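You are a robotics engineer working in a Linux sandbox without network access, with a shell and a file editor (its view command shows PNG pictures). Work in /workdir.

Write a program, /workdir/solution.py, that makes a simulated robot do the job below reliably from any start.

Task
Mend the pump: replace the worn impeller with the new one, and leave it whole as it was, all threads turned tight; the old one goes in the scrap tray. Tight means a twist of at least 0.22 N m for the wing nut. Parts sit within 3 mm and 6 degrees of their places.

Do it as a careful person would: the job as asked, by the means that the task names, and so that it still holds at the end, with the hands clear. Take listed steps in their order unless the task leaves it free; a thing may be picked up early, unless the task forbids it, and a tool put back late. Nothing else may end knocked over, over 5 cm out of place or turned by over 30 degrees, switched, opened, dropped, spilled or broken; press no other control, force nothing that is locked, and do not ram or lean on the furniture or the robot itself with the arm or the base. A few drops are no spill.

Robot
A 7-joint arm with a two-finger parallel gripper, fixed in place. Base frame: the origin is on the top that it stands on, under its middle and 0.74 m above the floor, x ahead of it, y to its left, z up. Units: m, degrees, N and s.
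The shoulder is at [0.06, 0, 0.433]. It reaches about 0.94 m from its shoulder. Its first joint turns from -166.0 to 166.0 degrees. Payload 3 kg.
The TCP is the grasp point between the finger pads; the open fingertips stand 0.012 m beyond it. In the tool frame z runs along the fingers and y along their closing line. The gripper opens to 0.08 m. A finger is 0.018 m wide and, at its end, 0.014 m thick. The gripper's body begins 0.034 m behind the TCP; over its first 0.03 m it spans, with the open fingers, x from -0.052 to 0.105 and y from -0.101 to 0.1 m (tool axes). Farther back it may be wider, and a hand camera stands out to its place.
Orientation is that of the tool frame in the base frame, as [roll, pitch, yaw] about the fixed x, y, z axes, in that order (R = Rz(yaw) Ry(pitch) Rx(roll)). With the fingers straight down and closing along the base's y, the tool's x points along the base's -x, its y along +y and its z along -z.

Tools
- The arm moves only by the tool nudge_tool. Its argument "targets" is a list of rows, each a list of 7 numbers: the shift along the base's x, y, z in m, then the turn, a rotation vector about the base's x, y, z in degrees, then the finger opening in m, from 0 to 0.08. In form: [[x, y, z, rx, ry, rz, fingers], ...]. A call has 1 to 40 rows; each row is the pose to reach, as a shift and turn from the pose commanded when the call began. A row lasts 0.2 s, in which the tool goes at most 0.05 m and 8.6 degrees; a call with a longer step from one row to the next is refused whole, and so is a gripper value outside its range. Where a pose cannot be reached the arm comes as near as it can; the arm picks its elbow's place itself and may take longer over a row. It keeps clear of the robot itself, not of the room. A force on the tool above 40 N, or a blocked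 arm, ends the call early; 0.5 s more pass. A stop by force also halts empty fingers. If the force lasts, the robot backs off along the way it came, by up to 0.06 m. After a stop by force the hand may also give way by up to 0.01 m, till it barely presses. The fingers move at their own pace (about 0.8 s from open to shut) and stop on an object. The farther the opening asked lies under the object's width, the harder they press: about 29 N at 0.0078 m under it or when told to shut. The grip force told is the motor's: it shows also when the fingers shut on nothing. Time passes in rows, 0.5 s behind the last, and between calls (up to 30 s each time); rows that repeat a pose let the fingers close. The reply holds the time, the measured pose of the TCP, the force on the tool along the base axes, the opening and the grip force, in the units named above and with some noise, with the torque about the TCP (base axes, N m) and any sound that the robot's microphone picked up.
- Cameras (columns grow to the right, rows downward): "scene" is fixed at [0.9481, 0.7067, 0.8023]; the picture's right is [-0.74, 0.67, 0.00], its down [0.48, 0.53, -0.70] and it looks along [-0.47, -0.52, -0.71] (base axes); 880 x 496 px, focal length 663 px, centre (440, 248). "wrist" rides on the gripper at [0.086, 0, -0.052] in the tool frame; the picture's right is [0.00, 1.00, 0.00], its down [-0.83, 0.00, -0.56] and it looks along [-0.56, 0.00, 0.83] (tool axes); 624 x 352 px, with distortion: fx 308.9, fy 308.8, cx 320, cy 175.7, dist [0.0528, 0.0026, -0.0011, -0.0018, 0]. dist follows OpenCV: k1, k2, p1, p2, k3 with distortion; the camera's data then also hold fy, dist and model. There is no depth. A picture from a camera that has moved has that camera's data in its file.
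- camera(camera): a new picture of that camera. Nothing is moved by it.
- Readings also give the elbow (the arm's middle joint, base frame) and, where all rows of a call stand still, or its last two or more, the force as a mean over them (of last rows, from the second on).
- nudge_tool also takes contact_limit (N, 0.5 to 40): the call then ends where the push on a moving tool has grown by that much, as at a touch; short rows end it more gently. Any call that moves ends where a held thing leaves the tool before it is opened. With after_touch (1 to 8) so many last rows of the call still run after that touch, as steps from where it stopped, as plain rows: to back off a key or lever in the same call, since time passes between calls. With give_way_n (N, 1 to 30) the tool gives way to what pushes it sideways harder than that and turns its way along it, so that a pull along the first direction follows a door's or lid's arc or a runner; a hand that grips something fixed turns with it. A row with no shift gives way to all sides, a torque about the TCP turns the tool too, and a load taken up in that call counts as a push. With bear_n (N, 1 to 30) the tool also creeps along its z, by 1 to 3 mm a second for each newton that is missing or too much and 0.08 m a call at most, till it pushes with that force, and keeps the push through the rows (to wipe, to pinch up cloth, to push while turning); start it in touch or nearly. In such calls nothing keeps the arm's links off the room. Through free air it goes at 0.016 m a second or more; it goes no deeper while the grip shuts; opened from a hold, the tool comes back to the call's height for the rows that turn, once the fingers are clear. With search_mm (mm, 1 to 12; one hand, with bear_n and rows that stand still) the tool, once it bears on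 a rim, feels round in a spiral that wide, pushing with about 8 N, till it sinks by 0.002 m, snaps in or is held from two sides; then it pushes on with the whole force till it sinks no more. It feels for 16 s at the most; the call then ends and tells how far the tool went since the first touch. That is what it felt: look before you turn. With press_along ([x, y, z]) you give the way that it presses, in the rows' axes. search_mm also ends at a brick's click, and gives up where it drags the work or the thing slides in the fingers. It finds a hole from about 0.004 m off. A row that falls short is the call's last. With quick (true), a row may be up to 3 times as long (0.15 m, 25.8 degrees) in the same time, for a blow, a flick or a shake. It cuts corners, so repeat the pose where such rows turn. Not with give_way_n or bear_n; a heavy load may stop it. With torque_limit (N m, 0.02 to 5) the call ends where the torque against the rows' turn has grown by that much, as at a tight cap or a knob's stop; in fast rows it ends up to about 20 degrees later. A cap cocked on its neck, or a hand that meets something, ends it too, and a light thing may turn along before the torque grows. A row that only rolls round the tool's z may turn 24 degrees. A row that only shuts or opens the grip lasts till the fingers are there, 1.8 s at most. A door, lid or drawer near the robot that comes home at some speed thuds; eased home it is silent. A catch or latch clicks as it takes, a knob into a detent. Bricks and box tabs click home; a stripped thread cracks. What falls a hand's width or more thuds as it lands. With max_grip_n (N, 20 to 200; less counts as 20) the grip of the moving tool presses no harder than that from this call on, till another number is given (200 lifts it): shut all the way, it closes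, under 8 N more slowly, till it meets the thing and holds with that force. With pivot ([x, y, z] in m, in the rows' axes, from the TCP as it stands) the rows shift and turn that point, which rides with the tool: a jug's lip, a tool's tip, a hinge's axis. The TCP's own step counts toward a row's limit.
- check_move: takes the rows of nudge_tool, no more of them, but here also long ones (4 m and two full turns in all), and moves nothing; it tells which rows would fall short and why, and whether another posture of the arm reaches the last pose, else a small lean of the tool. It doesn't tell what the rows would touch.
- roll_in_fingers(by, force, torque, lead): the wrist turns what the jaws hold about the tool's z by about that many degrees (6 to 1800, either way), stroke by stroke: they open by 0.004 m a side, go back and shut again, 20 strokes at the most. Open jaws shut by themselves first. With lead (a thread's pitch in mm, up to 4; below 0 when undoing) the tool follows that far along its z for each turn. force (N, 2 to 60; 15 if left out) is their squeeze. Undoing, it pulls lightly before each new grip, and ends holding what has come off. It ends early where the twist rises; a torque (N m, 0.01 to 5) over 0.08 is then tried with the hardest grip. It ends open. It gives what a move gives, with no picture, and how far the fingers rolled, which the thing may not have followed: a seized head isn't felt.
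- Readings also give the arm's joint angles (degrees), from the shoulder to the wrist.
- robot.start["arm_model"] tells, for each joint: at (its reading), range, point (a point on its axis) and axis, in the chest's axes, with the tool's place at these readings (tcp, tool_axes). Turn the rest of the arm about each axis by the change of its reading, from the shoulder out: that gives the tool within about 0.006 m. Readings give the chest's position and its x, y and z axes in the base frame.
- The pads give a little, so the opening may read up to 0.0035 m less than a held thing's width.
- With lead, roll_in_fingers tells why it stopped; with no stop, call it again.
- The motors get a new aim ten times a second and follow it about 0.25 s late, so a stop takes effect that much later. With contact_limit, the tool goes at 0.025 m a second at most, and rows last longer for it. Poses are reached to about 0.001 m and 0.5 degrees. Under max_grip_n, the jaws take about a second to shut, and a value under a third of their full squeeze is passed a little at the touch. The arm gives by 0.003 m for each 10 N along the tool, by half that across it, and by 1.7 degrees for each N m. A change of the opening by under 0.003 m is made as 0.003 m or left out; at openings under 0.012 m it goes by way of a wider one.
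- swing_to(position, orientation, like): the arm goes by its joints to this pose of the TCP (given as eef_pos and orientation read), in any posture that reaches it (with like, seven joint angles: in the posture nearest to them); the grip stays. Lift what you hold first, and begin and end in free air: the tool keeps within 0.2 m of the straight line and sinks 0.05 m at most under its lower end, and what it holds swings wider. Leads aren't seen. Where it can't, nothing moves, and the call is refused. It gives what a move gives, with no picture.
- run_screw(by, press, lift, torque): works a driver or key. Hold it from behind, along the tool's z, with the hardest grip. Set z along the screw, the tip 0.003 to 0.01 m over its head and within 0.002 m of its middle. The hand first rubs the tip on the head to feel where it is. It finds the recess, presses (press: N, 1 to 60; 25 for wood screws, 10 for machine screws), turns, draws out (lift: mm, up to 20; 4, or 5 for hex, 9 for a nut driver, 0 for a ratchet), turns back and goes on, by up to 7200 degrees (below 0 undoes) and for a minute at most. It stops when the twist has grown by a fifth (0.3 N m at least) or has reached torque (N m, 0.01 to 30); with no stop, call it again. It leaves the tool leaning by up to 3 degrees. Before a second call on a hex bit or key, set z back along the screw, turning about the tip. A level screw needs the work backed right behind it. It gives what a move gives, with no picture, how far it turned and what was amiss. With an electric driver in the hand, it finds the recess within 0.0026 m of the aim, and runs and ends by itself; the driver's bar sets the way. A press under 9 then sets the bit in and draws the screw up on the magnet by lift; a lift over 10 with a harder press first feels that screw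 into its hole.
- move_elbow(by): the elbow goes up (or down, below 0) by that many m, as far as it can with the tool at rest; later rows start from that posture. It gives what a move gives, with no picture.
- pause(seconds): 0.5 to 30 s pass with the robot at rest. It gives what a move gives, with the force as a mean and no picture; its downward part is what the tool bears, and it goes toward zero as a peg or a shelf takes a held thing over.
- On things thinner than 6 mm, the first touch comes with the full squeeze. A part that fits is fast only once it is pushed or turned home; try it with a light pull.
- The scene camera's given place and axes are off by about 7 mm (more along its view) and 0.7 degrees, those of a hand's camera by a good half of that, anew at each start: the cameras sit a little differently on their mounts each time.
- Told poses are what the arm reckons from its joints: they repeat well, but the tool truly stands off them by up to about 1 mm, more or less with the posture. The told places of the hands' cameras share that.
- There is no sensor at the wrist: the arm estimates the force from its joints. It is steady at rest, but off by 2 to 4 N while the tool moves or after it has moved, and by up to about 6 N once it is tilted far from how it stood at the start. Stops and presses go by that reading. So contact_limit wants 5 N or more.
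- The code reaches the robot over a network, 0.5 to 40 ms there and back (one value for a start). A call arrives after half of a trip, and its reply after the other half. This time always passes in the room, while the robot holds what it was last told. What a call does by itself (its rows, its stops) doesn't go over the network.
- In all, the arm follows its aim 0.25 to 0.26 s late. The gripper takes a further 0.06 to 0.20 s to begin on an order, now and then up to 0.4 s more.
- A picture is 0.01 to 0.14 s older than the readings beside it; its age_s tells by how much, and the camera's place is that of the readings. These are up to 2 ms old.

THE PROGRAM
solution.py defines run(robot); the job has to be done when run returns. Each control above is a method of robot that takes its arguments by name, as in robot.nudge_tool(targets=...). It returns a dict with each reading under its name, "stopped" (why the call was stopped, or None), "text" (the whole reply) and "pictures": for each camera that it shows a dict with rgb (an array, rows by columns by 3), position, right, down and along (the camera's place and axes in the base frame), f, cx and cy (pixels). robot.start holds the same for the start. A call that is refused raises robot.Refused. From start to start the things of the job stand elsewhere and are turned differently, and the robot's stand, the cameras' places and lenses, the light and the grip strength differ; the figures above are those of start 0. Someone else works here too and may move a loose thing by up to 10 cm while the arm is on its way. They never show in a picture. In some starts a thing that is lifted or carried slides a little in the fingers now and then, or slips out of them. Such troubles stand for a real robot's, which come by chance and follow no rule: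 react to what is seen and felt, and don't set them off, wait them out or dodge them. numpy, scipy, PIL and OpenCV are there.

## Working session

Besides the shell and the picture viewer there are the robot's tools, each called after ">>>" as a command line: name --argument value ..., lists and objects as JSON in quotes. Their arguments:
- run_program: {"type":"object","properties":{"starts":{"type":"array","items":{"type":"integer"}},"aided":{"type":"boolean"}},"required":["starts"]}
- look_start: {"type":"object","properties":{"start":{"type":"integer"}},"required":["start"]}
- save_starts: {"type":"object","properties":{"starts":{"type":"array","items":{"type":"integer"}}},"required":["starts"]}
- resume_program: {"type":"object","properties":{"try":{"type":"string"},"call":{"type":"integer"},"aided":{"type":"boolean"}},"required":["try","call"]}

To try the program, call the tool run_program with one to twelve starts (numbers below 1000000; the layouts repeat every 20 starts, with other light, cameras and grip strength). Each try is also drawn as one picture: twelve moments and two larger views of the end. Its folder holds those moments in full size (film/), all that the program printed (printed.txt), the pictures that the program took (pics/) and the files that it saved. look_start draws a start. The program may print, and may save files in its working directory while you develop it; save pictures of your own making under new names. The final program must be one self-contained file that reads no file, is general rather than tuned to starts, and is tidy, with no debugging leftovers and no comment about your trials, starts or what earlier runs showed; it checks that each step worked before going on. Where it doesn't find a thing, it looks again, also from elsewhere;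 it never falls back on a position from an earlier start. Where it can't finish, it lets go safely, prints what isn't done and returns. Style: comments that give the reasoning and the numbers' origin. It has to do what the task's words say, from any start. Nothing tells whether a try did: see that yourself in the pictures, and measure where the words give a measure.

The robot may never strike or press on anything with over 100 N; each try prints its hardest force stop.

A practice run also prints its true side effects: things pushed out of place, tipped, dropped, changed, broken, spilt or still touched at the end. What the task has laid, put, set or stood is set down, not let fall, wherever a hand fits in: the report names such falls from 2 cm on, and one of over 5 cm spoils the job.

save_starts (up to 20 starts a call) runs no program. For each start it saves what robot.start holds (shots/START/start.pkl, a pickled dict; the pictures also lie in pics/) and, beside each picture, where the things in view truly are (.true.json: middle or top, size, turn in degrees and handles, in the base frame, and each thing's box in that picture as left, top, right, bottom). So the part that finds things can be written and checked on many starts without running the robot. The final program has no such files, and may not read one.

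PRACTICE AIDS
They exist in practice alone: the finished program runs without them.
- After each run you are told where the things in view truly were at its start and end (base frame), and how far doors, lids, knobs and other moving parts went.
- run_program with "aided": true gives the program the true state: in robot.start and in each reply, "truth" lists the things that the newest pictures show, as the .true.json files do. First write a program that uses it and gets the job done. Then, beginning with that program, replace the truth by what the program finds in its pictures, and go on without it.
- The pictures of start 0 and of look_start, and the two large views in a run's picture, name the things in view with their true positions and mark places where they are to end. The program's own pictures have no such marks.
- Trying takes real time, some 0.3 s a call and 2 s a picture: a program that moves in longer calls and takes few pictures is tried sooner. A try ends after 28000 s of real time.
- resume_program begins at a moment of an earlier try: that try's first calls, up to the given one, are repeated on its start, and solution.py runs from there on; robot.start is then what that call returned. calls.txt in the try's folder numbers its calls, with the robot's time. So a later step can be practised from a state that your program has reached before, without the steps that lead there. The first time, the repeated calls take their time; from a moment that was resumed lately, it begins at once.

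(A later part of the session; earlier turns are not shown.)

```bash
cd /workdir; cat dev/p6_hands.py
```

```text
# ---------------------------------------------------------------- picking up and setting down

HOVER = 0.05    # over a grip pose; from there the hand camera has the part in the middle of its picture


def standing(grip, held, floor=0.0):
    """The hand pose raised or lowered till the lowest of these points (tool axes), or a fingertip, meets the floor."""
    return grip.moved(UP * (floor - grip(np.vstack([held, finger_points(0.0)]))[:, 2].min()))


class Hands:
    """Takes parts from the bench and sets them down on it."""

    def __init__(self, arm, bench):
        self.arm, self.bench = arm, bench
        self.reaches = arm.kinematics.reaches
        self.failed = []   # hand poses that have not worked for the part that is being taken

    def close_on(self, part):
        """Shut the jaws. True if they hold the part as they should."""
        if part.has_vanes:   # between two vanes a finger would wedge fast, so the tips are felt for first
            self.arm.jaws(part.width - 0.004)
        if not part.has_vanes or self.holds_true(part):
            self.arm.jaws(0.0)
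        part.in_hand = self.arm.pose.inverse() @ part.pose
        part.in_hand.p[1] = 0   # they draw it to their middle
        return self.holds_true(part)

    def holds_true(self, part):
        return abs(self.arm.width - part.width) < 0.0025

    def let_go(self, part):
        """Open the jaws, note where the part stands, and draw the fingers off it."""
        part.pose, part.in_hand = self.arm.pose @ part.in_hand, None
        self.arm.jaws(part.opening)
        self.arm.rise(self.arm.p[2] + HOVER)

    def untried(self, pose):
        return not any(np.linalg.norm(pose.p - q.p) < 0.005 and np.abs(pose.R - q.R).max() < 0.15 for q in self.failed)

    def true_grip(self, part, obstacles):
        """The upright grip on the part's flats that has room and is nearest to the wrist's present turn, or None."""
        grips = [part.grip(part.pose.yaw + yaw) for yaw in part.yaws]
        rated = [(min(room(q, part.opening, obstacles), 0.015), q) for q in grips if self.untried(q)]
        rated.sort(key=lambda hit: 1e-6 * abs(wrist_turn(hit[1]) - wrist_turn(self.arm.pose)) - hit[0])
        return next((q for gap, q in rated if gap > 0.004 and self.reaches(q)), None)

    def any_grip(self, part, obstacles):
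        """For a part in a corner or out of the upright hand's reach: the roomiest grip at another yaw, leaning,
        or with the wide open jaws off centre. Returns it with its opening."""
        rated, aside = [], 0.036 - max(part.width / 2, min(part.shape.radius, 0.023))
        for yaw in part.pose.yaw + np.arange(0, 360, 10):
            askew = min(abs(wrap(yaw - part.pose.yaw - true)) for true in part.yaws)
            if part.has_vanes and askew > 11:   # further round, its tips slide off the pads
                continue
            for lean in (0, 12, -12, 24, -24, 36, 46):
                for side in (0, aside, -aside):
                    # As high as still gives the pads half of the part's side.
                    grip = part.grip(yaw, lean).moved(side * heading(yaw + 90) + UP * min(0.2 * part.width, 0.006))
                    opening = 0.08 if side else part.opening - 0.004
                    if self.untried(grip):
                        gap = min(room(grip, opening, obstacles), 0.012)
                        rated.append((gap - 5e-5 * abs(lean) - 2e-4 * askew - 0.3 * abs(side), grip, opening))
        for gap, grip, opening in best_first(rated):
            if gap > -0.012 and self.reaches(grip) and self.reaches(grip.moved(UP * HOVER)):
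                return grip, opening
        raise Trouble(f"the hand has no room to take the {part.name}")

    def watch(self, part, pose):
        """A picture from this pose if it shows the part where it was. Otherwise the part is looked for, and None."""
        before = part.pose
        self.bench.go(pose, pose.p[2])
        picture = self.bench.picture()
        self.bench.recheck(picture)
        if not self.bench.sighted(part, picture, before.p, 0.12):
            self.failed += [pose, pose.moved(-UP * HOVER)]
            self.bench.locate(part, before.p)
        elif flat_distance(before.p, part.pose.p) < 0.006 and abs(wrap(before.yaw - part.pose.yaw)) < 8:
            return picture
        return None

    def counter_view(self, grip, obstacles):
        """A hand pose over the same place, turned as far round as can be: the two views' errors cancel."""
        poses = [hand(grip.p + UP * height, hand_yaw(grip) + turn)
                 for turn in (180, 150, -150, 120, -120, 90, -90) for height in (HOVER, 0.09, 0.14)]
        return [q for q in poses if self.untried(q) and room(q, 0.08, obstacles) > 0.012 and self.reaches(q)][:1]

    def take(self, part):
        """Lift a part from the bench, held true. One that can't be held so is first moved to a free place."""
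        arm, bench, self.failed = self.arm, self.bench, []
        for _ in range(10):
            obstacles = bench.obstacles(without=part)
            grip, opening = self.true_grip(part, obstacles), part.opening
            exact = grip is not None
            if not exact:
                grip, opening = self.any_grip(part, obstacles)
            on_part = part.pose.inverse() @ grip
            arm.jaws(0.08)   # the fingers stand out of the picture's way
            pictures = []
            for pose in (self.counter_view(grip, obstacles) if exact else []) + [grip.moved(UP * HOVER)]:
                pictures.append(self.watch(part, pose))
                if pictures[-1] is None:
                    break
            if pictures[-1] is None:
                continue
            pose, _ = part.shape.fit(pictures, part.pose, (0.02, 0.02, 0.002 * (len(pictures) > 1), 0, 0, 30))
            part.pose = Pose(at_height(pose.p, part.pose.p[2]), pose.R)
            grip = part.pose @ on_part
            arm.jaws(opening)
            if arm.feel_to(grip) or arm.miss(grip) < 0.003:
                held = self.close_on(part)
                if held or (not exact and arm.opening == 0 and 0.8 * part.width < arm.width < 2.1 * part.shape.radius):
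                    bench.lying.remove(part)
                    arm.carrying = True
                    if exact:
                        return
                    self.park(part)
                    continue
                part.in_hand = None
                arm.jaws(opening)
            self.failed.append(grip)
            arm.rise(grip.p[2] + HOVER)
        raise Lost(f"the {part.name} does not lie as it seems to")

    def righting_grip(self, part, obstacles):
        """For a part that has fallen over: the grip across its axis, with the lean to set it down at, that
        stands it up; failing that, the one that lays it on its side for another go."""
        pose, shape, rated = part.pose, part.shape, []
        floor = pose(shape.corners)[:, 2].min()
        for point, yaw in part.level_holds():
            for lean in range(-40, 57, 4):   # further, the hand's body meets the bench
                dip = FINGERTIP * np.cos(np.radians(lean)) + 0.009 * abs(np.sin(np.radians(lean)))
                grip = hand(at_height(point, max(point[2], floor + dip + 0.001)), yaw, lean)
                if self.untried(grip) and room(grip, part.opening, obstacles) > 0.001 and self.reaches(grip):
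                    in_hand = grip.inverse() @ pose
                    for then in range(-80, 81, 2):
                        down = standing(hand(np.zeros(3), yaw, then), in_hand(shape.corners))
                        if down(HAND_POINTS)[:, 2].min() > 0.0015:
                            tilt = (down @ in_hand).tilt
                            off = max(tilt, 20) if tilt < part.topple else 90 + abs(tilt - shape.tilts[1])
                            effort = 0.03 * (abs(lean) + abs(then)) + 200 * np.linalg.norm(point - shape.middle(pose))
                            rated.append((-off - effort, grip, then))
        return best_first(rated)[0][1:] if rated else (None, None)

    def grab(self, part):
        """Take hold of a fallen part as it lies. Returns the lean to set it down at, or None if the jaws missed it."""
        arm, opening = self.arm, part.opening
        obstacles = self.bench.obstacles(without=part) + (part.arms() if part.shape is YOKE else [])
        grip, lean = self.righting_grip(part, obstacles) if part.pose.tilt > 20 else (None, None)
        if grip is None:
            grip, opening = self.any_grip(part, obstacles)
            lean = hand_lean(grip)
        arm.jaws(opening)
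        self.bench.go(grip.moved(UP * HOVER))
        if arm.feel_to(grip) or arm.miss(grip) < 0.006:
            self.close_on(part)
            if arm.opening == 0 and arm.width > 0.002:
                arm.carrying = True
                return lean
        part.in_hand = None
        self.failed.append(grip)
        arm.jaws(opening)
        arm.rise(grip.p[2] + HOVER)
        return None

    def feel_top(self, part):
        """How much higher than its pose says the shut fingertips find the middle of a part's top."""
        arm = self.arm
        top = part.pose.p + UP * (part.shape.height + FINGERTIP)
        arm.jaws(0.0)
        if flat_distance(arm.p, top) > 0.003:
            self.bench.go(hand(top + UP * HOVER, bearing(top) + 45))
        arm.line(arm.at_height(top[2] + 0.016))
        arm.lower(top[2] - 0.01, 0.001)
        higher = arm.p[2] - top[2]
        arm.rise(top[2] + 0.03)
        return higher

    def set_down(self, part, grip, slack=0.0):
        """From over this hand pose, lower the part till it stands, and let go. False if it meets no ground there."""
        arm = self.arm
        arm.line(grip.moved(UP * (0.018 + slack)))
        # It may have slid down in the fingers by some millimetres; a higher touch is on some other thing.
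        if not arm.lower(0.005) or arm.p[2] > grip.p[2] + 0.009 + slack:
            return False
        self.let_go(part)
        return True

    def gap_round(self, part, grip):
        """The gap between the held part and other things, with the hand at this pose."""
        points = np.vstack([part.shape.corners * [share, share, 1] for share in (1, 0.6, 0.3)])
        return clearance((grip @ part.in_hand)(points), self.bench.taken(part))

    def parking(self, part, waiting, lean, tried=()):
        """The hand pose that sets the held part down where the hand can take it again, best from many sides."""
        arm, obstacles = self.arm, self.bench.obstacles()
        best = (0, None)
        for spot in self.bench.free_spots(part, waiting):
            if any(flat_distance(spot, p) < 0.02 for p in tried):
                continue
            rated = []
            for yaw in bearing(spot) + np.arange(-90, 200, 15):
                grip = standing(hand(spot, yaw, lean), part.in_hand(part.shape.corners))
                again, lies = hand(spot + UP * part.grip_z, yaw), grip @ part.in_hand
                if lies.tilt > part.topple:   # to stand it up next, the hand has to lean as far as its camera lets it
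                    again = hand(spot + UP * 0.02, angle_of(lies.p - grip.p), -34)
                gap = min(room(q, part.opening, obstacles) for q in (grip, again))
                if gap > 0.001 and self.gap_round(part, grip) > 0.003 and self.reaches(again) and self.reaches(grip):
                    rated.append((min(gap, 0.015) + min(self.gap_round(part, grip), 0.02)
                                  - 1e-6 * abs(wrist_turn(grip) - wrist_turn(arm.pose)), grip))
            if len(rated) > best[0]:
                best = (len(rated), max(rated, key=lambda hit: hit[0])[1])
            if best[0] >= 12:
                break
        if best[1] is None:
            raise Trouble(f"there is no room for the {part.name} on the bench")
        return best[1]

    def park(self, part, waiting=(), lean=None):
        """Set the held part down at a free place on the bench, with this lean or the one that the hand has."""
        bench, tried = self.bench, []
        lean = hand_lean(self.arm.pose) if lean is None else lean
        for _ in range(6):
            grip = self.parking(part, waiting, lean, tried)
            gap = room(grip, part.opening, bench.obstacles())
            z = TRAVEL_Z + max(grip.p[2] - 0.028, 0)   # higher for what hangs lower than the cup does
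            bench.go(Pose(at_height(grip.p, z), grip.R), z)
            bench.recheck(bench.picture())
            if self.gap_round(part, grip) < 0.003 or room(grip, part.opening, bench.obstacles()) < min(gap, 0.01) - 0.003:
                continue   # something has been moved there meanwhile
            # Early touches at several places mean that it sits lower in the fingers than it did.
            if self.set_down(part, grip, 0.005 * len(tried)):
                part.pose = Pose(at_height(part.pose.p, 0), spin(part.pose.yaw))
                bench.lying.append(part)
                return
            tried.append(grip.p)
        raise Trouble(f"the {part.name} could not be set down")
```

```bash
cd /workdir; cat dev/p7_job.py
```

```text
# ---------------------------------------------------------------- the job

PITCH = 0.001             # of the studs' thread
THREAD = 6 * 360.0        # degrees from its start to the seat
WINGS = 22.5              # the hub's flats lie this far from the wings
STROKE = (-45.0, 135.0)   # the half turn in the middle of the wrist's range
TIGHT = 0.55              # N m: the 0.22 that is asked, and three times the reading's scatter


class Job:
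    def __init__(self, robot):
        self.arm = Arm(robot)
        self.bench = Bench(self.arm)
        self.hands = Hands(self.arm, self.bench)
        self.nuts = [wing_nut(f"{place} wing nut") for place in ("first", "second", "third")]
        self.yoke = Part("yoke", YOKE, 0.0231, 0.044, 0.021, range(0, 360, 30))            # held by its knob
        self.cup = Part("cup", CUP, 0.0578, 0.075, 0.028, range(30, 360, 60), push=15)     # between the posts
        self.worn, self.new = impeller("worn impeller", WORN_IMPELLER, 0.054), impeller("new impeller", IMPELLER, 0.06)
        self.parts = (*self.nuts, self.yoke, self.cup, self.worn, self.new)

    def steps(self):
        def each(words, action, parts):
            return [(words.format(part.name), partial(self.despite_slips, action, part)) for part in parts]
        return ([("find the pump, the tray and the new impeller", self.look_round)]
                + each("take off the {}", self.take_off, [*self.nuts, self.yoke, self.cup])
                + each("put the {} in the scrap tray", self.scrap, [self.worn])
                + each("fit the {}", self.fit, [self.new, self.cup, self.yoke])
                + each("tighten the {}", self.do_up, self.nuts))

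    def look_round(self):
        bench = self.bench
        above, close = bench.survey()
        for part, seat, angle in ((self.cup, CUP_SEAT, 0), (self.yoke, YOKE_SEAT, STUD_ANGLES[0])):
            part.pose = part.seat = bench.pump @ Pose(UP * seat, spin(angle))
        for nut, angle in zip(self.nuts, STUD_ANGLES):
            nut.pose = nut.seat = NUT.turned(close, bench.pump @ Pose(STUD_CIRCLE * heading(angle) + UP * NUT_SEAT))
        pictures = [above[0], above[3], close[3], close[0], bench.scene()]
        for part in (bench.tray, self.new):
            bench.locate(part, bench.pump.p, pictures)
            bench.locate(part, part.pose.p)   # again from over it: a glimpse or the far camera may be 0.01 off

    def inspect(self, place):
        """Two close pictures of a place on the pump."""
        pictures = []
        self.arm.jaws(0.08)
        for turn, lean in ((0, 15), (80, 0)):
            self.bench.go(view(place, 0.17, bearing(place) + turn, lean))
            pictures.append(self.bench.picture())
        return pictures

    def despite_slips(self, action, part):
        """Do a step. If the part is lost on the way, find it and go on from where it lies."""
        for _ in range(8):
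            try:
                return action(part)
            except Lost:
                if self.arm.carrying:   # it is some other thing that is missing
                    raise
                self.find_again(part)
        raise Trouble(f"the {part.name} keeps getting lost")

    def find_again(self, part):
        arm, bench = self.arm, self.bench
        last, part.in_hand = arm.pose @ part.in_hand if part.in_hand else part.pose, None
        if part in bench.lying:
            bench.lying.remove(part)
        elif part.shape in (NUT, CUP) and flat_distance(last.p, part.seat.p) < 0.06:
            # It may have dropped back on its stud or seat, where it is felt better than seen.
            part.pose = Pose(part.seat.p + UP * PITCH * THREAD / 360 * (part.shape is NUT), spin(last.yaw))
            if self.reach_for(part, self.grips_on_pump(part)[0]):
                self.hands.let_go(part)
                return
        bench.find_fallen(part, last.p, [other for other in (*self.parts, bench.tray) if other.pose and other is not part])
        if part is self.cup and part.pose.tilt < TOPPLE and self.hands.feel_top(part) < -0.008:   # its mouth is up
            part.turn_over()
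        if part.has_vanes and part.pose.tilt > 90:   # its two ends are alike
            part.turn_over()
        if part is not self.worn and part.pose.tilt < 8 and part.pose.p[2] < 0.003:
            part.pose = Pose(at_height(part.pose.p, 0), spin(part.pose.yaw))
            bench.lying.append(part)

    # -- taking apart

    def reach_for(self, part, grip):
        """Take hold of a part that sits on the pump. False, with the hand drawn back, if it isn't felt there."""
        arm = self.arm
        arm.jaws(part.opening)
        self.bench.go(grip.moved(UP * 0.035))
        if arm.feel_to(grip) and self.hands.close_on(part):
            return True
        part.in_hand = None
        arm.jaws(part.opening)
        arm.rise(grip.p[2] + 0.035)
        return False

    def draw_off(self, part):
        """Draw the held part straight off its seat. Where it binds, it is rocked a little about its axis."""
        arm = self.arm
        clear = arm.aim.p[2] + 0.035
        arm.carrying = True
        for rock in (2, -4, 4, -2, 0):
            if not arm.line(arm.at_height(clear), 0.002, contact_limit=30):
                return
            arm.roll(rock)
        raise Trouble(f"the {part.name} does not come off")

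    def grips_on_pump(self, part):
        if part.shape is NUT:
            return [part.grip(bearing(part.pose.p) + self.stroke_start(part.pose.p, part.pose.yaw, 1))] * 2
        return sorted((part.grip(part.pose.yaw + yaw) for yaw in part.yaws), key=lambda q: abs(wrist_turn(q) - 45))[:3]

    def lift_off(self, part):
        if not any(self.reach_for(part, grip) for grip in self.grips_on_pump(part)):
            raise Lost(f"the fingers do not get hold of the {part.name}")
        if part.shape is NUT:
            self.unscrew(part, part.pose is part.seat)
        else:
            self.draw_off(part)
        if part is self.yoke:
            self.bench.clamped = False

    def pick_up(self, part):
        """Get the part into the fingers from wherever it is. One that has fallen is first stood up on the bench."""
        hands = self.hands
        hands.failed = []
        for _ in range(8):
            if part in self.bench.lying:
                return hands.take(part)
            if flat_distance(part.pose.p, part.seat.p) < 0.008 and part.pose.tilt < 25:
                return self.lift_off(part)
            lean = hands.grab(part)
            if lean is not None:
                if part is self.worn:
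                    return None
                hands.park(part, self.large_ones_on_pump(part), lean)
            self.find_again(part)
        raise Trouble(f"the {part.name} has fallen and can't be stood up")

    def large_ones_on_pump(self, but):
        return [part for part in (self.yoke, self.cup) if part is not but and part not in self.bench.lying]

    def take_off(self, part):
        self.pick_up(part)
        self.hands.park(part, self.large_ones_on_pump(part))

    def scrap(self, worn):
        bench = self.bench
        if worn.pose is None:
            # The new one goes on the shaft's flats as the worn one comes off them.
            seat = bench.pump @ Pose(UP * IMPELLER_SEAT)
            worn.pose = worn.seat = self.new.seat = IMPELLER.turned(self.inspect(seat.p), seat)
        self.pick_up(worn)
        self.put_in_tray(worn)

    def put_in_tray(self, part):
        bench = self.bench
        for attempt in range(5):
            before = bench.tray.pose
            grip = self.grip_in_tray(part)
            over = Pose(at_height(grip.p, 0.19), grip.R)
            short = over.moved(-0.035 * heading(hand_yaw(grip)))   # from there the camera sees the whole tray
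            bench.go(short if self.arm.kinematics.reaches(short) else over)
            bench.locate(bench.tray, before.p, [bench.picture()])
            if flat_distance(before.p, bench.tray.pose.p) < 0.008:
                bench.go(over)
                if self.hands.set_down(part, grip, 0.005 * attempt):
                    return
        raise Trouble(f"the {part.name} could not be set down in the tray")

    def grip_in_tray(self, part):
        """The hand pose that stands the held part in the tray, as upright as the arm's reach allows."""
        held = part.in_hand(part.shape.corners)
        tray, obstacles = self.bench.tray.pose, self.bench.obstacles()
        places = sorted(((x, y) for x in (0, -0.02, 0.02, -0.035, 0.035) for y in (0, -0.015, 0.015)), key=np.linalg.norm)
        for lean in (0, 8, 16, 24, 32):
            for x, y in places:
                p = tray([x, y, 0])
                # Leaning with the camera inward, the fingers point away from the arm and reach further.
                for turn in (180, 150, 200) if lean else (0, 45, -45, 90, 180):
                    grip = standing(hand(p, bearing(p) + turn, lean), held, TRAY_FLOOR)
                    if room(grip, part.opening, obstacles) > 0.006 and self.arm.kinematics.reaches(grip):
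                        return grip
        raise Trouble("the scrap tray is out of reach")

    # -- the wing nuts

    def stroke_start(self, p, wings, way):
        """The wrist's turn for the longest stroke this way (1 undoes). The hand takes the flats that lie ahead
        of the wings, so that if the hub slips the wings soon bear on the fingers."""
        return STROKE[way < 0] + way * ((way * (wings - bearing(p) - STROKE[way < 0]) + WINGS + 10) % 180 - 10)

    def regrip(self, nut, way, z):
        """Let go of the nut on its stud, turn back, and take it again with the TCP at this height."""
        arm = self.arm
        wings = (arm.pose @ nut.in_hand).yaw
        grip = hand(at_height(nut.seat.p, z), bearing(nut.seat.p) + self.stroke_start(nut.seat.p, wings, way))
        for lift in (0.004, 0.024):   # the fingertips pass over the yoke, or if that fails over the wings too
            arm.jaws(nut.opening)
            arm.line(arm.at_height(z + lift), rest=0)
            stopped = arm.roll(wrist_turn(grip) - wrist_turn(arm.aim)) or arm.line(grip, 0.005)
            nut.pose = Pose(grip.p - UP * nut.grip_z, spin(arm.yaw - way * WINGS))
            if not stopped and self.hands.close_on(nut):
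                return
        raise Trouble(f"the {nut.name} is not between the fingers")

    def lifts(self):
        """Whether the held nut follows a light pull: 0.003 m is 10 N if it doesn't."""
        z = self.arm.p[2]
        self.arm.shift(UP * 0.003, rest=1)
        follows = self.arm.p[2] - z > 0.0017
        self.arm.shift(-UP * 0.003, rest=1)
        return follows

    def unscrew(self, nut, tight):
        """Turn the held nut, half a turn a stroke, till it comes off. One that merely lies on the thread's start
        jams if it is turned back, so each stroke that may be the last is preceded by a pull."""
        arm = self.arm
        for stroke in range(30):
            may_be_off = not tight or stroke > 9
            if may_be_off and self.lifts():
                return self.draw_off(nut)
            if arm.roll(STROKE[1] - wrist_turn(arm.pose), PITCH, **({"torque_limit": 0.6} if may_be_off else {})):
                arm.roll(-10, PITCH)
            if may_be_off and self.lifts():
                return self.draw_off(nut)
            self.regrip(nut, 1, min(arm.aim.p[2], nut.seat.p[2] + nut.grip_z + PITCH * THREAD / 360))
        raise Trouble(f"the {nut.name} does not come off")

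    def start_thread(self, nut):
        """Put the held nut on its stud and turn it till the thread holds it. Returns the degrees turned, or 0."""
        arm = self.arm
        on_thread = nut.seat.p[2] + nut.grip_z + PITCH * THREAD / 360   # the stud's plain tip stands 0.005 higher
        over = hand(at_height(nut.seat.p, on_thread + 0.016), bearing(nut.seat.p) + 180)
        self.bench.go(over)
        for search in (False, True, True):
            if not self.hands.holds_true(nut) or not arm.lower(on_thread - 0.003):
                break
            if search or arm.p[2] > on_thread + 0.002:
                arm.shift(rest=2, bear_n=6, search_mm=3)
            arm.shift(UP * (arm.p[2] - 0.0015 - arm.aim.p[2]))
            start = wrist_turn(arm.pose)
            arm.roll(STROKE[0] - start, PITCH, step=15, torque_limit=0.45)
            arm.shift(UP * (arm.p[2] - arm.aim.p[2]))
            if not self.lifts():
                arm.carrying = False
                return start - wrist_turn(arm.pose)
            arm.rise(over.p[2])
            arm.roll(wrist_turn(over) - wrist_turn(arm.pose))
            arm.line(over)
        arm.rise(over.p[2])
        return 0.0

    def tighten(self, nut, most):
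        """Turn on by `most` degrees in small steps, till the nut is tight. On its seat the hub first slips in the
        fingers; then the wings bear, at 0.2 N m a degree, and prise the jaws a little apart."""
        arm = self.arm
        end = wrist_turn(arm.aim) - most
        while wrist_turn(arm.aim) > end:
            arm.roll(-1.0 if arm.twist > 0.3 else -2.5, PITCH)
            if arm.twist > TIGHT * (1.0 if arm.width > nut.width + 0.0005 else 1.4):
                return True
        return False

    def run_down(self, nut, turned):
        """Turn the started nut to its seat and tight. Returns all the degrees that it took."""
        arm = self.arm
        for _ in range(30):
            self.regrip(nut, -1, nut.seat.p[2] + nut.grip_z + 0.0012)
            start = wrist_turn(arm.pose)
            # A stop by torque comes a quarter of a second late; so the last tenth of a turn is felt for.
            free = min(start - STROKE[0], THREAD - 36 - turned)
            stopped = free > 0 and arm.roll(-free, PITCH, step=23 if turned < 0.7 * THREAD else 12, torque_limit=0.45)
            tight = (stopped or free < start - STROKE[0]) and self.tighten(nut, 20 if stopped else wrist_turn(arm.pose) + 90)
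            turned += start - wrist_turn(arm.pose)
            if tight:
                return turned
            if turned > 1.5 * THREAD:
                break
        raise Trouble(f"the {nut.name} does not get tight")

    def do_up(self, nut):
        for _ in range(4):
            self.pick_up(nut)
            turned = self.start_thread(nut)
            if turned:
                if self.run_down(nut, turned) > 0.8 * THREAD:
                    self.hands.let_go(nut)
                    return
                self.regrip(nut, 1, nut.seat.p[2] + nut.grip_z + 0.003)   # tight too early: it sits askew
                self.unscrew(nut, False)
            self.hands.park(nut)
        raise Trouble(f"the {nut.name} does not run down its stud")

    # -- putting together

    def insert(self, part):
        """Lower the held part on to its seat. True if it went down."""
        arm = self.arm
        turns = sorted(range(0, 360, part.shape.period or 60), key=lambda turn: abs(wrap(turn)))
        grips = [part.seat.moved(turn=UP * turn) @ part.in_hand.inverse() for turn in turns]
        grips = [hand(q.p, hand_yaw(q)) for q in grips]
        grip = next(q for q in grips if -95 < wrist_turn(q) < 185)
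        over = grip.moved(UP * 0.036)
        self.bench.go(over)
        # Caught on the studs or the shaft, it stands 0.018 too high or more. Less may be from sliding in the fingers.
        for turn in (0, 3, -3, 7, -7, 0):
            arm.lower(grip.p[2] - 0.003)
            if arm.p[2] > grip.p[2] + 0.002:
                arm.press(part.push)
            if arm.p[2] > grip.p[2] + 0.008:
                arm.shift(rest=2, bear_n=part.push, search_mm=3)
                arm.lower(grip.p[2] - 0.003)
            if arm.p[2] < grip.p[2] + 0.011:
                arm.press(part.push)
                return True
            arm.rise(over.p[2])
            arm.line(over.moved(turn=UP * turn))
        return False

    def seated(self, part):
        """Whether the part that was let go sits in its place. If not, its pose tells where it is."""
        arm, seat = self.arm, part.seat
        if part is self.cup:   # its colour is too like the pump's, so the fingertips feel for its top
            part.pose = seat
            part.pose = seat.moved(UP * self.hands.feel_top(part))
        else:
            pose, share = part.shape.fit(self.inspect(seat.p), seat, (0.003, 0.003, 0.005, 3, 3, 5))
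            if share < 0.5:
                return False
            part.pose = pose
        off = Rot.from_matrix(part.pose.R @ seat.R.T).magnitude()
        return np.linalg.norm(part.pose.p - seat.p) < 0.0025 and np.degrees(off) < 5

    def fit(self, part):
        for _ in range(4):
            self.pick_up(part)
            if self.insert(part):
                self.hands.let_go(part)
                if self.seated(part):
                    self.bench.clamped = part is self.yoke
                    return
                self.lift_off(part)
            self.hands.park(part)
        raise Trouble(f"the {part.name} does not go on to its seat")

    # -- the end

    def stand_back(self):
        """Set down what is still carried, let go of what is fast, and take the hand away."""
        arm = self.arm
        for part in self.parts:
            if part.in_hand and not arm.carrying:
                self.hands.let_go(part)
            elif part.in_hand:
                try:
                    self.hands.park(part)
                except Trouble:
                    if arm.carrying:
                        self.put_in_tray(part)
        arm.rise(0.25)


def run(robot):
    job = Job(robot)
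    steps = job.steps()
    try:
        while steps:
            steps[0][1]()
            steps.pop(0)
        print("The pump is mended.")
    except (Trouble, robot.Refused) as trouble:
        print(f"Stopped: {trouble}. Not done: {'; '.join(name for name, _ in steps)}.")
    try:
        job.stand_back()
    except (Trouble, robot.Refused) as trouble:
        print(f"The hand could not be taken clear: {trouble}.")
```

```bash
cd /workdir; for f in hooks.py x_slip.py x_t.py ev2.py mkdrops.py lg.py pm.py ed.py; do echo "=== $f"; cat dev/$f; done
```

```text
=== hooks.py


# ================= practice only
import pickle, sys
_log = open('log.txt', 'w')
def log(*a):
    print(*a, file=_log); _log.flush()
_n = [0, 0]; _seen = set()
def _where():
    f = sys._getframe(2); names = []
    while f and f.f_code.co_name != 'run' and len(names) < 9:
        if f.f_code.co_name not in ('call', 'shift', 'line', 'send', 'follow', '<listcomp>', '<genexpr>', '_call', '_camera', '_snd', 'g', 'despite_slips'): names.append(f.f_code.co_name)
        f = f.f_back
    return '<'.join(names[:4])
class _Robot:
    def __init__(s, r): s._r = r; s.start = r.start; s.Refused = r.Refused; s.truth = r.start.get('truth'); s.last = r.start
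    def __getattr__(s, name):
        def _call(**k):
            try: l = getattr(s._r, name)(**k)
            except s._r.Refused as e:
                log('REFUSED', name, _where(), str(e)[:200]); raise
            _n[0] += 1
            if name == 'camera':
                s.truth = l.get('truth')
                pickle.dump({'pic': l['pictures'][k['camera']], 'p': np.array(s.last['eef_pos']), 'R': Rot.from_euler('xyz', s.last['orientation'], degrees=True).as_matrix(), 'truth': l.get('truth'), 'w': s.last['width'], 'where': _where()}, open('c%04d.pkl' % _n[0], 'wb'))
                new = []
                for t in l.get('truth') or []:
                    key = (t['name'][:12], tuple(round(v * 1000) for v in t.get('centre') or t.get('top') or []), t.get('yaw'), t.get('tilt'))
                    if key not in _seen: _seen.add(key); new.append('%s%s y%s t%s' % key)
                log(_n[0], 'PIC', k['camera'], _where(), *new); return l
            s.last = l
            known = ('time', 'eef_pos', 'orientation', 'contact_force', 'torque', 'width', 'finger_force', 'joint angles', 'elbow', 'chest position', 'chest axes', 'mean force', "joints allow a turn about the tool's z of")
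            x = [x[:160] for x in l['text'].split('\n') if x.split(':')[0] not in known and x.strip()]
            H = Pose(l['eef_pos'], Rot.from_euler('xyz', l['orientation'], degrees=True).as_matrix())
            log(_n[0], '%.0fs' % l['time'], _where(), np.round(H.p * 1000, 1).tolist(), 'y%.1f l%.0f' % (wrap(hand_yaw(H)), hand_lean(H)), 'F', np.round(l.get('mean force') or l['contact_force']).astype(int).tolist(), 'T', l['torque'][2], 'w%.1f' % (l['width'] * 1000), 'j', [int(v) for v in l['joint angles'][3:]], {a: b for a, b in k.items() if a not in ('targets', 'max_grip_n')} or '', *x)
            return l
        return _call
_run = run
def run(robot):
    try: _run(_Robot(robot))
    except Exception as e:
        import traceback; log(traceback.format_exc()); print('CRASH', repr(e)[:150])

def _trace(cls, name, show):
    f = getattr(cls, name)
    def g(self, *a, **k):
        r = f(self, *a, **k); log('   >>', name, show(self, r, *a)); return r
    setattr(cls, name, g)
_pp = lambda q: None if q is None else '%s y%.1f' % (np.round(q.p * 1000, 1).tolist(), q.yaw)
_trace(Hands, 'close_on', lambda s, r, p: (p.name, r, _pp(p.pose), np.round(p.in_hand.p * 1000, 1).tolist()))
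_trace(Bench, 'locate', lambda s, r, p, *a: (p.name, _pp(p.pose)))
_trace(Bench, 'survey', lambda s, r: (_pp(s.pump), len(s.furniture)))
_trace(Hands, 'watch', lambda s, r, p, q: (p.name, r is not None, _pp(p.pose)))
_trace(Job, 'seated', lambda s, r, p: (p.name, bool(r), np.round((p.pose.p - p.seat.p) * 1000, 1).tolist(), round(wrap(p.pose.yaw - p.seat.yaw), 1), round(p.pose.tilt, 1)))
_trace(Job, 'run_down', lambda s, r, p, t: (p.name, round(r / 360, 3), s.arm.twist, s.arm.width))
_trace(Job, 'find_again', lambda s, r, p: (p.name, _pp(p.pose), round(p.pose.tilt), p in s.bench.lying))
_trace(Hands, 'grab', lambda s, r, p: (p.name, r))
_trace(Job, 'start_thread', lambda s, r, p: (p.name, round(r)))
_trace(Job, 'insert', lambda s, r, p: (p.name, r))
_trace(Hands, 'park', lambda s, r, p, *a: (p.name, _pp(p.pose)))
_arm = []
_init = Arm.__init__
def _ini(self, r): _init(self, r); _arm.append(self)
Arm.__init__ = _ini
_send = Arm.send
def _snd(self, rows, **o):
    try: r = _send(self, rows, **o)
    except Lost: log('   >> SLIPPED'); raise
    _aims.write('%d %s %s\n' % (_n[0], ' '.join('%.2f' % v for v in (self.p - self.aim.p) * 1000), 'S' if r else 'O' if o else 'F')); _aims.flush()
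    return r
Arm.send = _snd
_aims = open('aims.txt', 'w')
_trace(Bench, 'fallen_in', lambda s, r, pics, pts, p, near, o: (p.name, round(float(r[0]), 2), _pp(r[1]), r[1] and round(r[1].tilt), len(pts)))
=== x_slip.py


# practice only: let go of carried parts at random
_rng = []; _drops = {}; _jobs = []
_true_send = Arm.send
_job_init = Job.__init__
def _ji(self, r): _job_init(self, r); _jobs.append(self)
Job.__init__ = _ji
def _slippy(self, rows, **o):
    if not _rng: _rng.append(np.random.default_rng(int(abs(np.array(self.robot.start['pictures']['scene']['position']).sum()) * 1e7) % 100000 + SALT))
    rows = np.array(rows, float)
    held = [p for p in _jobs[0].parts if p.in_hand]
    if self.carrying and held and not o and self.aim.p[2] + rows[-1, 2] > 0.03:
        kind = 'nut' if 'nut' in held[0].name else held[0].name.split()[0]
        rate, most = RATES[kind]
        if _drops.get(kind, 0) < most and _rng[0].random() < rate * min(len(rows), 20):
            k = int(_rng[0].integers(len(rows)))
            if self.aim.p[2] + rows[k, 2] > 0.05:
                _drops[kind] = _drops.get(kind, 0) + 1
                self.carrying = False
                if kind == 'yoke' and _drops[kind] == 1 and _rng[0].random() < FLIP:
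                    self.rise(0.25); spot = _jobs[0].bench.free_spots(held[0])[0]
                    self.travel(hand(at_height(spot, 0.25), bearing(spot), -100), 0.25)
                    self.line(self.at_height(0.16)); self.jaws(0.04); self.shift(rest=3); self.jaws(0.0); self.rise(0.3)
                    self.travel(hand(at_height(spot, 0.3), bearing(spot)), 0.3)
                else:
                    rows = rows[:k + 3]; rows[k:, 6] = min(self.width + 0.012, 0.08)
                    _true_send(self, np.vstack([rows, rows[-1:], rows[-1:]]))
                    _true_send(self, [[0, 0, 0, 0, 0, 0, 0.0]])
                log('   >> INJECTED', kind, 'at', np.round(self.p * 1000).tolist())
                raise Lost('injected')
    return _true_send(self, rows, **o)
Arm.send = _slippy
RATES = {'nut': (0.0, 0), 'yoke': (0.03, 2), 'cup': (0.0, 0), 'worn': (0.05, 3), 'new': (0.03, 2)}
FLIP, SALT = 0.5, 1
=== x_t.py
from scipy.spatial import cKDTree
def cloud_of(S,pictures,points):
    if len(points)<10: return points[:0]
    grey=np.max([sample(S.likeness(q),q.project(points)[None])[0] for q in pictures],axis=0)
    grey=np.median([sample(cv2.blur(S.likeness(q),(5,5)),q.project(points)[None])[0] for q in pictures],axis=0)
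    points=points[grey>GR]
    if len(points)<3: return points
    near=np.linalg.norm(points[:,None]-points,axis=-1)<S.radius+0.003
    middle=points[near[np.argmax(near.sum(1))]].mean(0)
    return points[np.linalg.norm(points-middle,axis=1)<S.radius+0.008]
GR=float(os.environ.get('GR',0.3))
def loose_of(b,pts,others):
    taken=b.furniture+[s for o in others for s in o.solids()]
    gaps=np.min([d(pts) for d in taken+b.fixtures()]+[pts[:,2]-0.003],axis=0)
    return pts[(gaps>0.004)|((np.hypot(*(pts-b.pump.p)[:,:2].T)<0.035)&(pts[:,2]>0.07))]
=== ev2.py
exec(open('/workdir/dev/fake.py').read())
import time,sys
if os.environ.get('X'): exec(open('/workdir/dev/x_t.py').read())
G=load('/tmp/groups2.pkl')
SEAT={'nut':NUT_SEAT,'yoke':YOKE_SEAT,'cup':CUP_SEAT,'worn':IMPELLER_SEAT,'new':IMPELLER_SEAT}
def setup(g):
    s=int(g['run'].split('start')[1])%20; j=fake(s); b=j.bench; P=b.pump=Pose(*g['P'])
    b.furniture=[STAND]+[box(Pose(p,R),*a) for p,R,a in g['furn']]
    def part_of(k): return wing_nut('x') if k=='nut' else b.tray if k=='tray' else getattr(j,k)
    part=part_of(g['kind']); part.seat=P@Pose(UP*SEAT[g['kind']])
    al=[Picture(load('/workdir/runs/%s/c%04d.pkl'%(g['run'],n))['pic'],Pose(*g['cal'][:2]),g['cal'][2]) for n in g['ns']]; pics=al[::2]
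    others=[]
    for k,t in g['others']:
        q=part_of(k)
        if q is part: continue
        h={'nut':0.009,'yoke':0.01175,'cup':0.016,'worn':0.01,'new':0.01,'tray':0.015}[k]
        q.pose=Pose(np.array(t['centre'])-UP*h,spin(t['yaw']))
        if k=='yoke': q.pose=Pose(q.pose.p-0.014*heading(t['yaw']+90),spin(t['yaw']+90))
        others.append(q)
    if b.tray not in others: others.append(b.tray)
    b.clamped=any(k=='yoke' and t['centre'][2]>0.09 for k,t in g['others']); b.lying=[o for o in others if o.pose.p[2]<0.01]
    return j,b,P,part,pics,list(zip(al[::2],al[1::2])),others
def mm(v): return str(np.round(np.array(v)*1000).astype(int).tolist()).replace(' ','')
def tag(g): return '%s %d'%(g['run'][1:].replace('start',''),g['n'])
def pick(*names): return [g for g in G if tag(g) in names]
=== mkdrops.py
# groups of search pictures (stereo pairs) with the truth -> /tmp/groups2.pkl
exec(open('/workdir/dev/fake.py').read())
import re,sys
def kind(n): return 'nut' if 'nut' in n else 'worn' if 'worn' in n else 'new' if 'new' in n else 'cup' if 'cup' in n else 'yoke' if 'yoke' in n else 'tray' if 'tray' in n else None
def replay_survey(r):
    global box
    run=r[5:]; j=fake(int(run.split('start')[1])%20); b=j.bench; m,w,P,q,pics,ds,_=survey_of(run)
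    it=iter(ds); b.white=w; b.furniture=[]; j.arm.travel=lambda *a:None; b.find_pump=lambda s:P
    b.picture=lambda:Picture(next(it)['pic'],None,w)
    real=box; box=lambda pose,*a:(pose.p,pose.R,a)
    try: b.survey()
    finally: box=real
    return b.mount,w,b.pump,[f for f in b.furniture if isinstance(f,tuple)]
def one(r):
    run=r[5:]; out=[]
    if 'views' not in open(r+'/log.txt').read(): return out
    m,w,P,furn=replay_survey(r)
    name=None; cur=[]; seen=[]; before=[]; episode=0; known={}; count={}
    def flush():
        nonlocal cur
        if len(cur)>2 and count.get(episode,0)<12:
            count[episode]=count.get(episode,0)+1
            T={}
            for d in cur:
                for t in d['truth'] or []:
                    if kind(t['name']): T[(kind(t['name']),tuple(np.round(np.array(t['centre'])*200)))]=t
            T=[(k[0],t) for k,t in T.items()]
            mine=[t for k,t in T if k==name and (k!='nut' or all(np.linalg.norm(np.array(t['centre'])-p)>0.003 for p in before))]
            T+=[(k,t) for k,t in known.items() if k not in [a for a,_ in T] and k not in(name,'nut')]
            out.append(dict(run=run,n=cur[0]['n'],kind=name,place=cur[0]['place'],ns=[d['n'] for d in cur],cal=(m.p,m.R,w),P=(P.p,P.R),furn=furn,true=mine[0] if mine else None,others=[(k,t) for k,t in T if not(mine and t is mine[0])],episode=episode))
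        cur=[]
    for l in open(r+'/log.txt'):
        x=re.match(r"   >> close_on \('([a-z ]+)'",l)
        if x: flush(); name=kind(x.group(1)); before=list(seen); episode+=1
        if '>> fallen_in' in l: flush()
        x=re.match(r'(\d+) PIC wrist (\S+)',l)
        if x and int(x.group(1))<1400:
            d=load(r+'/c%04d.pkl'%int(x.group(1))); d['n']=int(x.group(1))
            for t in d['truth'] or []:
                if kind(t['name']): known[kind(t['name'])]=t
            seen+=[np.array(t['centre']) for t in d['truth'] or [] if t['name']=='wing nut' and 'views' not in x.group(2)]
            if 'views' in x.group(2):
                pic=Picture(d['pic']); d['place']=at_height(pic.on_level(pic.lens[:2,2],0.03),0)
                if cur and len(cur)%2==0 and flat_distance(cur[0]['place'],d['place'])>0.02: flush()
                cur.append(d)
            else: flush()
    flush()
    for g in out:   # the truth from other groups of the same episode
        if not g['true'] and g['kind']!='nut': g['true']=next((h['true'] for h in out if h['episode']==g['episode'] and h['true']),None)
    return out
if __name__=='__main__':
    from multiprocessing import Pool
    cv2.setNumThreads(1)
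    old=load('/tmp/groups2.pkl') if os.path.exists('/tmp/groups2.pkl') else []
    runs=sorted(r for pat in sys.argv[1:] for r in glob.glob('runs/'+pat))
    with Pool(2) as p: G=[g for o in p.map(one,runs) for g in o]
    G=[g for g in old if 'runs/'+g['run'] not in runs]+G
    pickle.dump(G,open('/tmp/groups2.pkl','wb'))
    from collections import Counter
    print(len(G),Counter((g['kind'],g['true'] is not None and flat_distance(g['true']['centre'],g['place'])<0.125) for g in G))
=== lg.py
import sys,re
# lg.py run from to : compact view of a log
run,a,b=sys.argv[1],int(sys.argv[2]),int(sys.argv[3]); pat=sys.argv[4] if len(sys.argv)>4 else None
n=0
for l in open(f'/workdir/runs/{run}/log.txt'):
    m=re.match(r'(\d+) ',l)
    if m: n=int(m.group(1))
    if not a<=n<=b: continue
    l=l.rstrip()
    l=re.sub(r'stops so far: \d+, the hardest at \d+ N','',l); l=re.sub(r'; the commanded pose.*?(got|one)','',l)
    l=l.replace('the force on the tool changed by as much as was asked','TOUCH').replace('stopped in row ','@').replace('<g<','<').replace("{'contact_limit': 7}",'').replace('np.float64','').replace('the torque grew by the amount asked','TORQUE').replace('wrist picture<','')
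    if pat and not re.search(pat,l): continue
    print(l[:int(sys.argv[5]) if len(sys.argv)>5 else 210])
=== pm.py
import sys,cv2,numpy as np,pickle
# pm.py out cols scale pkl...
out,cols,sc=sys.argv[1],int(sys.argv[2]),float(sys.argv[3])
ims=[]
for f in sys.argv[4:]:
    crop=None
    if ':' in f:
        f,c=f.split(':'); crop=list(map(int,c.split(',')))
    im=np.ascontiguousarray(pickle.load(open(f,'rb'))['pic']['rgb'][...,::-1])
    if crop: im=im[crop[1]:crop[3],crop[0]:crop[2]]
    im=cv2.resize(im,None,fx=sc,fy=sc,interpolation=cv2.INTER_CUBIC if sc>1 else cv2.INTER_AREA)
    cv2.putText(im,'/'.join(f.split('/')[-2:])[-34:],(3,12),0,0.42,(0,255,0),1)
    ims.append(im)
h=max(i.shape[0] for i in ims);w=max(i.shape[1] for i in ims)
rows=(len(ims)+cols-1)//cols
W=np.zeros((rows*h,cols*w,3),np.uint8)
for k,i in enumerate(ims): W[k//cols*h:k//cols*h+i.shape[0],k%cols*w:k%cols*w+i.shape[1]]=i
cv2.imwrite(out,W)
=== ed.py
def sub(f, *pairs):
    f = '/workdir/dev/' + f
    s = open(f).read()
    for a, b in pairs:
        assert s.count(a) == 1, (f, s.count(a), a[:70])
        s = s.replace(a, b)
    open(f, 'w').write(s)
def between(f, a, b, new):
    f = '/workdir/dev/' + f
    s = open(f).read(); i = s.index(a); j = s.index(b, i) if b else len(s)
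    open(f, 'w').write(s[:i] + new + s[j:])
```

```bash
cd /workdir; cp /tmp/solution_024.py dev/solution_024.py; cp /tmp/solution_024.py solution.py; cat dev/fake.py; cat /tmp/t13.py; cat /tmp/t11.py; ls /tmp/groups*.pkl; nproc; free -g | head -2; df -h /workdir | tail -1
```

```text
exec(open('/workdir/dev/lib.py').read())
LEAF,_p,_R=load('/workdir/dev/leaf.pkl')
class FakeRobot:
    def __init__(s,st): s.start=st
def fake(s):
    st=load(f'/workdir/shots/{s}/start.pkl')
    t=json.load(open(glob.glob(f'/workdir/shots/{s}/pics/*scene.true.json')[0])); t=t if isinstance(t,list) else t.get('things',t)
    P=true_pump(t); n=[x for x in t if x['name']=='new impeller'][0]
    j=Job(FakeRobot(st)); b=j.bench; b.pump=P; b.tray.pose=P@Pose([0.33,-0.02,0])
    j.new.pose=Pose(at_height(n['centre'],0),spin(n['yaw'])); b.lying=[b.tray,j.new]
    if s in LEAF:
        face=Pose(at_height(LEAF[s][0],0),spin(LEAF[s][1]))@Pose(_p,_R); b.furniture.append(box(face,(-0.245,0.245),(-0.25,0.003),(-0.2,0.3))); j.face=face
    else: j.face=None
    return j
exec(open('/workdir/dev/ev2.py').read())
def one(g):
    j,b,P,part,pics,pairs,others=setup(g); pts=np.vstack([stereo_points(*p) for p in pairs])
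    c=cloud_of(part.shape,pics,loose_of(b,pts,others)); T=g['true']
    hit=len(c) and T is not None and np.linalg.norm(c.mean(0)-T['centre'])<0.025
    return tag(g),len(c),bool(hit),T is not None and flat_distance(T['centre'],g['place'])<0.125,mm(P.inverse()(c.mean(0))) if len(c) else ''
if __name__=='__main__':
    from multiprocessing import Pool
    cv2.setNumThreads(1)
    with Pool(2) as p: R=p.map(one,[g for g in G if g['kind']=='worn' and 'start5' not in g['run']])
    print('true, in range:',sorted(r[1] for r in R if r[2] and r[3])); print('true, further:',sorted(r[1] for r in R if r[2] and not r[3]))
    print('missed:',[r for r in R if r[3] and not r[2]])
    print('false:',[(r[0],r[1],r[4]) for r in sorted(R,key=lambda r:-r[1]) if not r[2]][:12])
exec(open('/workdir/dev/evdrops.py').read().split("if __name__")[0])
for run,n in (('023_start4',533),('023_start5',356),('023_start1',558),('016_start10',351),('016_start11',400),('016_start4',373),('023_start1',475)):
    g=[g for g in G if g['run']==run and g['n']==n][0]
    j,b,P,part,pics,others=setup(g); b.lying=[o for o in others if o.pose.p[2]<0.01]; b.clamped=False
    part.pose=part.shape.askew(pics,g['place'])[1]
    if part.has_vanes and part.pose.tilt>90: part.turn_over()
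    obs=b.obstacles(without=part)+(part.arms() if part.shape is YOKE else []); t=time.time()
    grip,lean=j.hands.righting_grip(part,obs) if part.pose.tilt>20 else (None,None)
    how='right'
    if grip is None:
        try: grip,op=j.hands.any_grip(part,obs); lean=hand_lean(grip); how='any'
        except Trouble as e: print(run,e); continue
    part.in_hand=grip.inverse()@part.pose
    try: down=j.hands.parking(part,[],lean); d='%s turn %.0f tilt %.0f'%(np.round(P.inverse()(down.p)*1000),wrist_turn(down),(down@part.in_hand).tilt)
    except Trouble as e: d=str(e)
    print(run,g['kind'],'t%.0f'%part.pose.tilt,how,'at',np.round(part.pose.inverse()(grip.p)*1000),'turn %.0f lean %.0f then %.0f room %.1f'%(wrist_turn(grip),hand_lean(grip),lean,1000*room(grip,part.opening,obs)),'%.0fs'%(time.time()-t),d)
/tmp/groups.pkl
/tmp/groups2.pkl
2
               total        used        free      shared  buff/cache   available
Mem:               3           0           3           0           0           3
/dev/vda        252G  8.6G   73G  11% /
```

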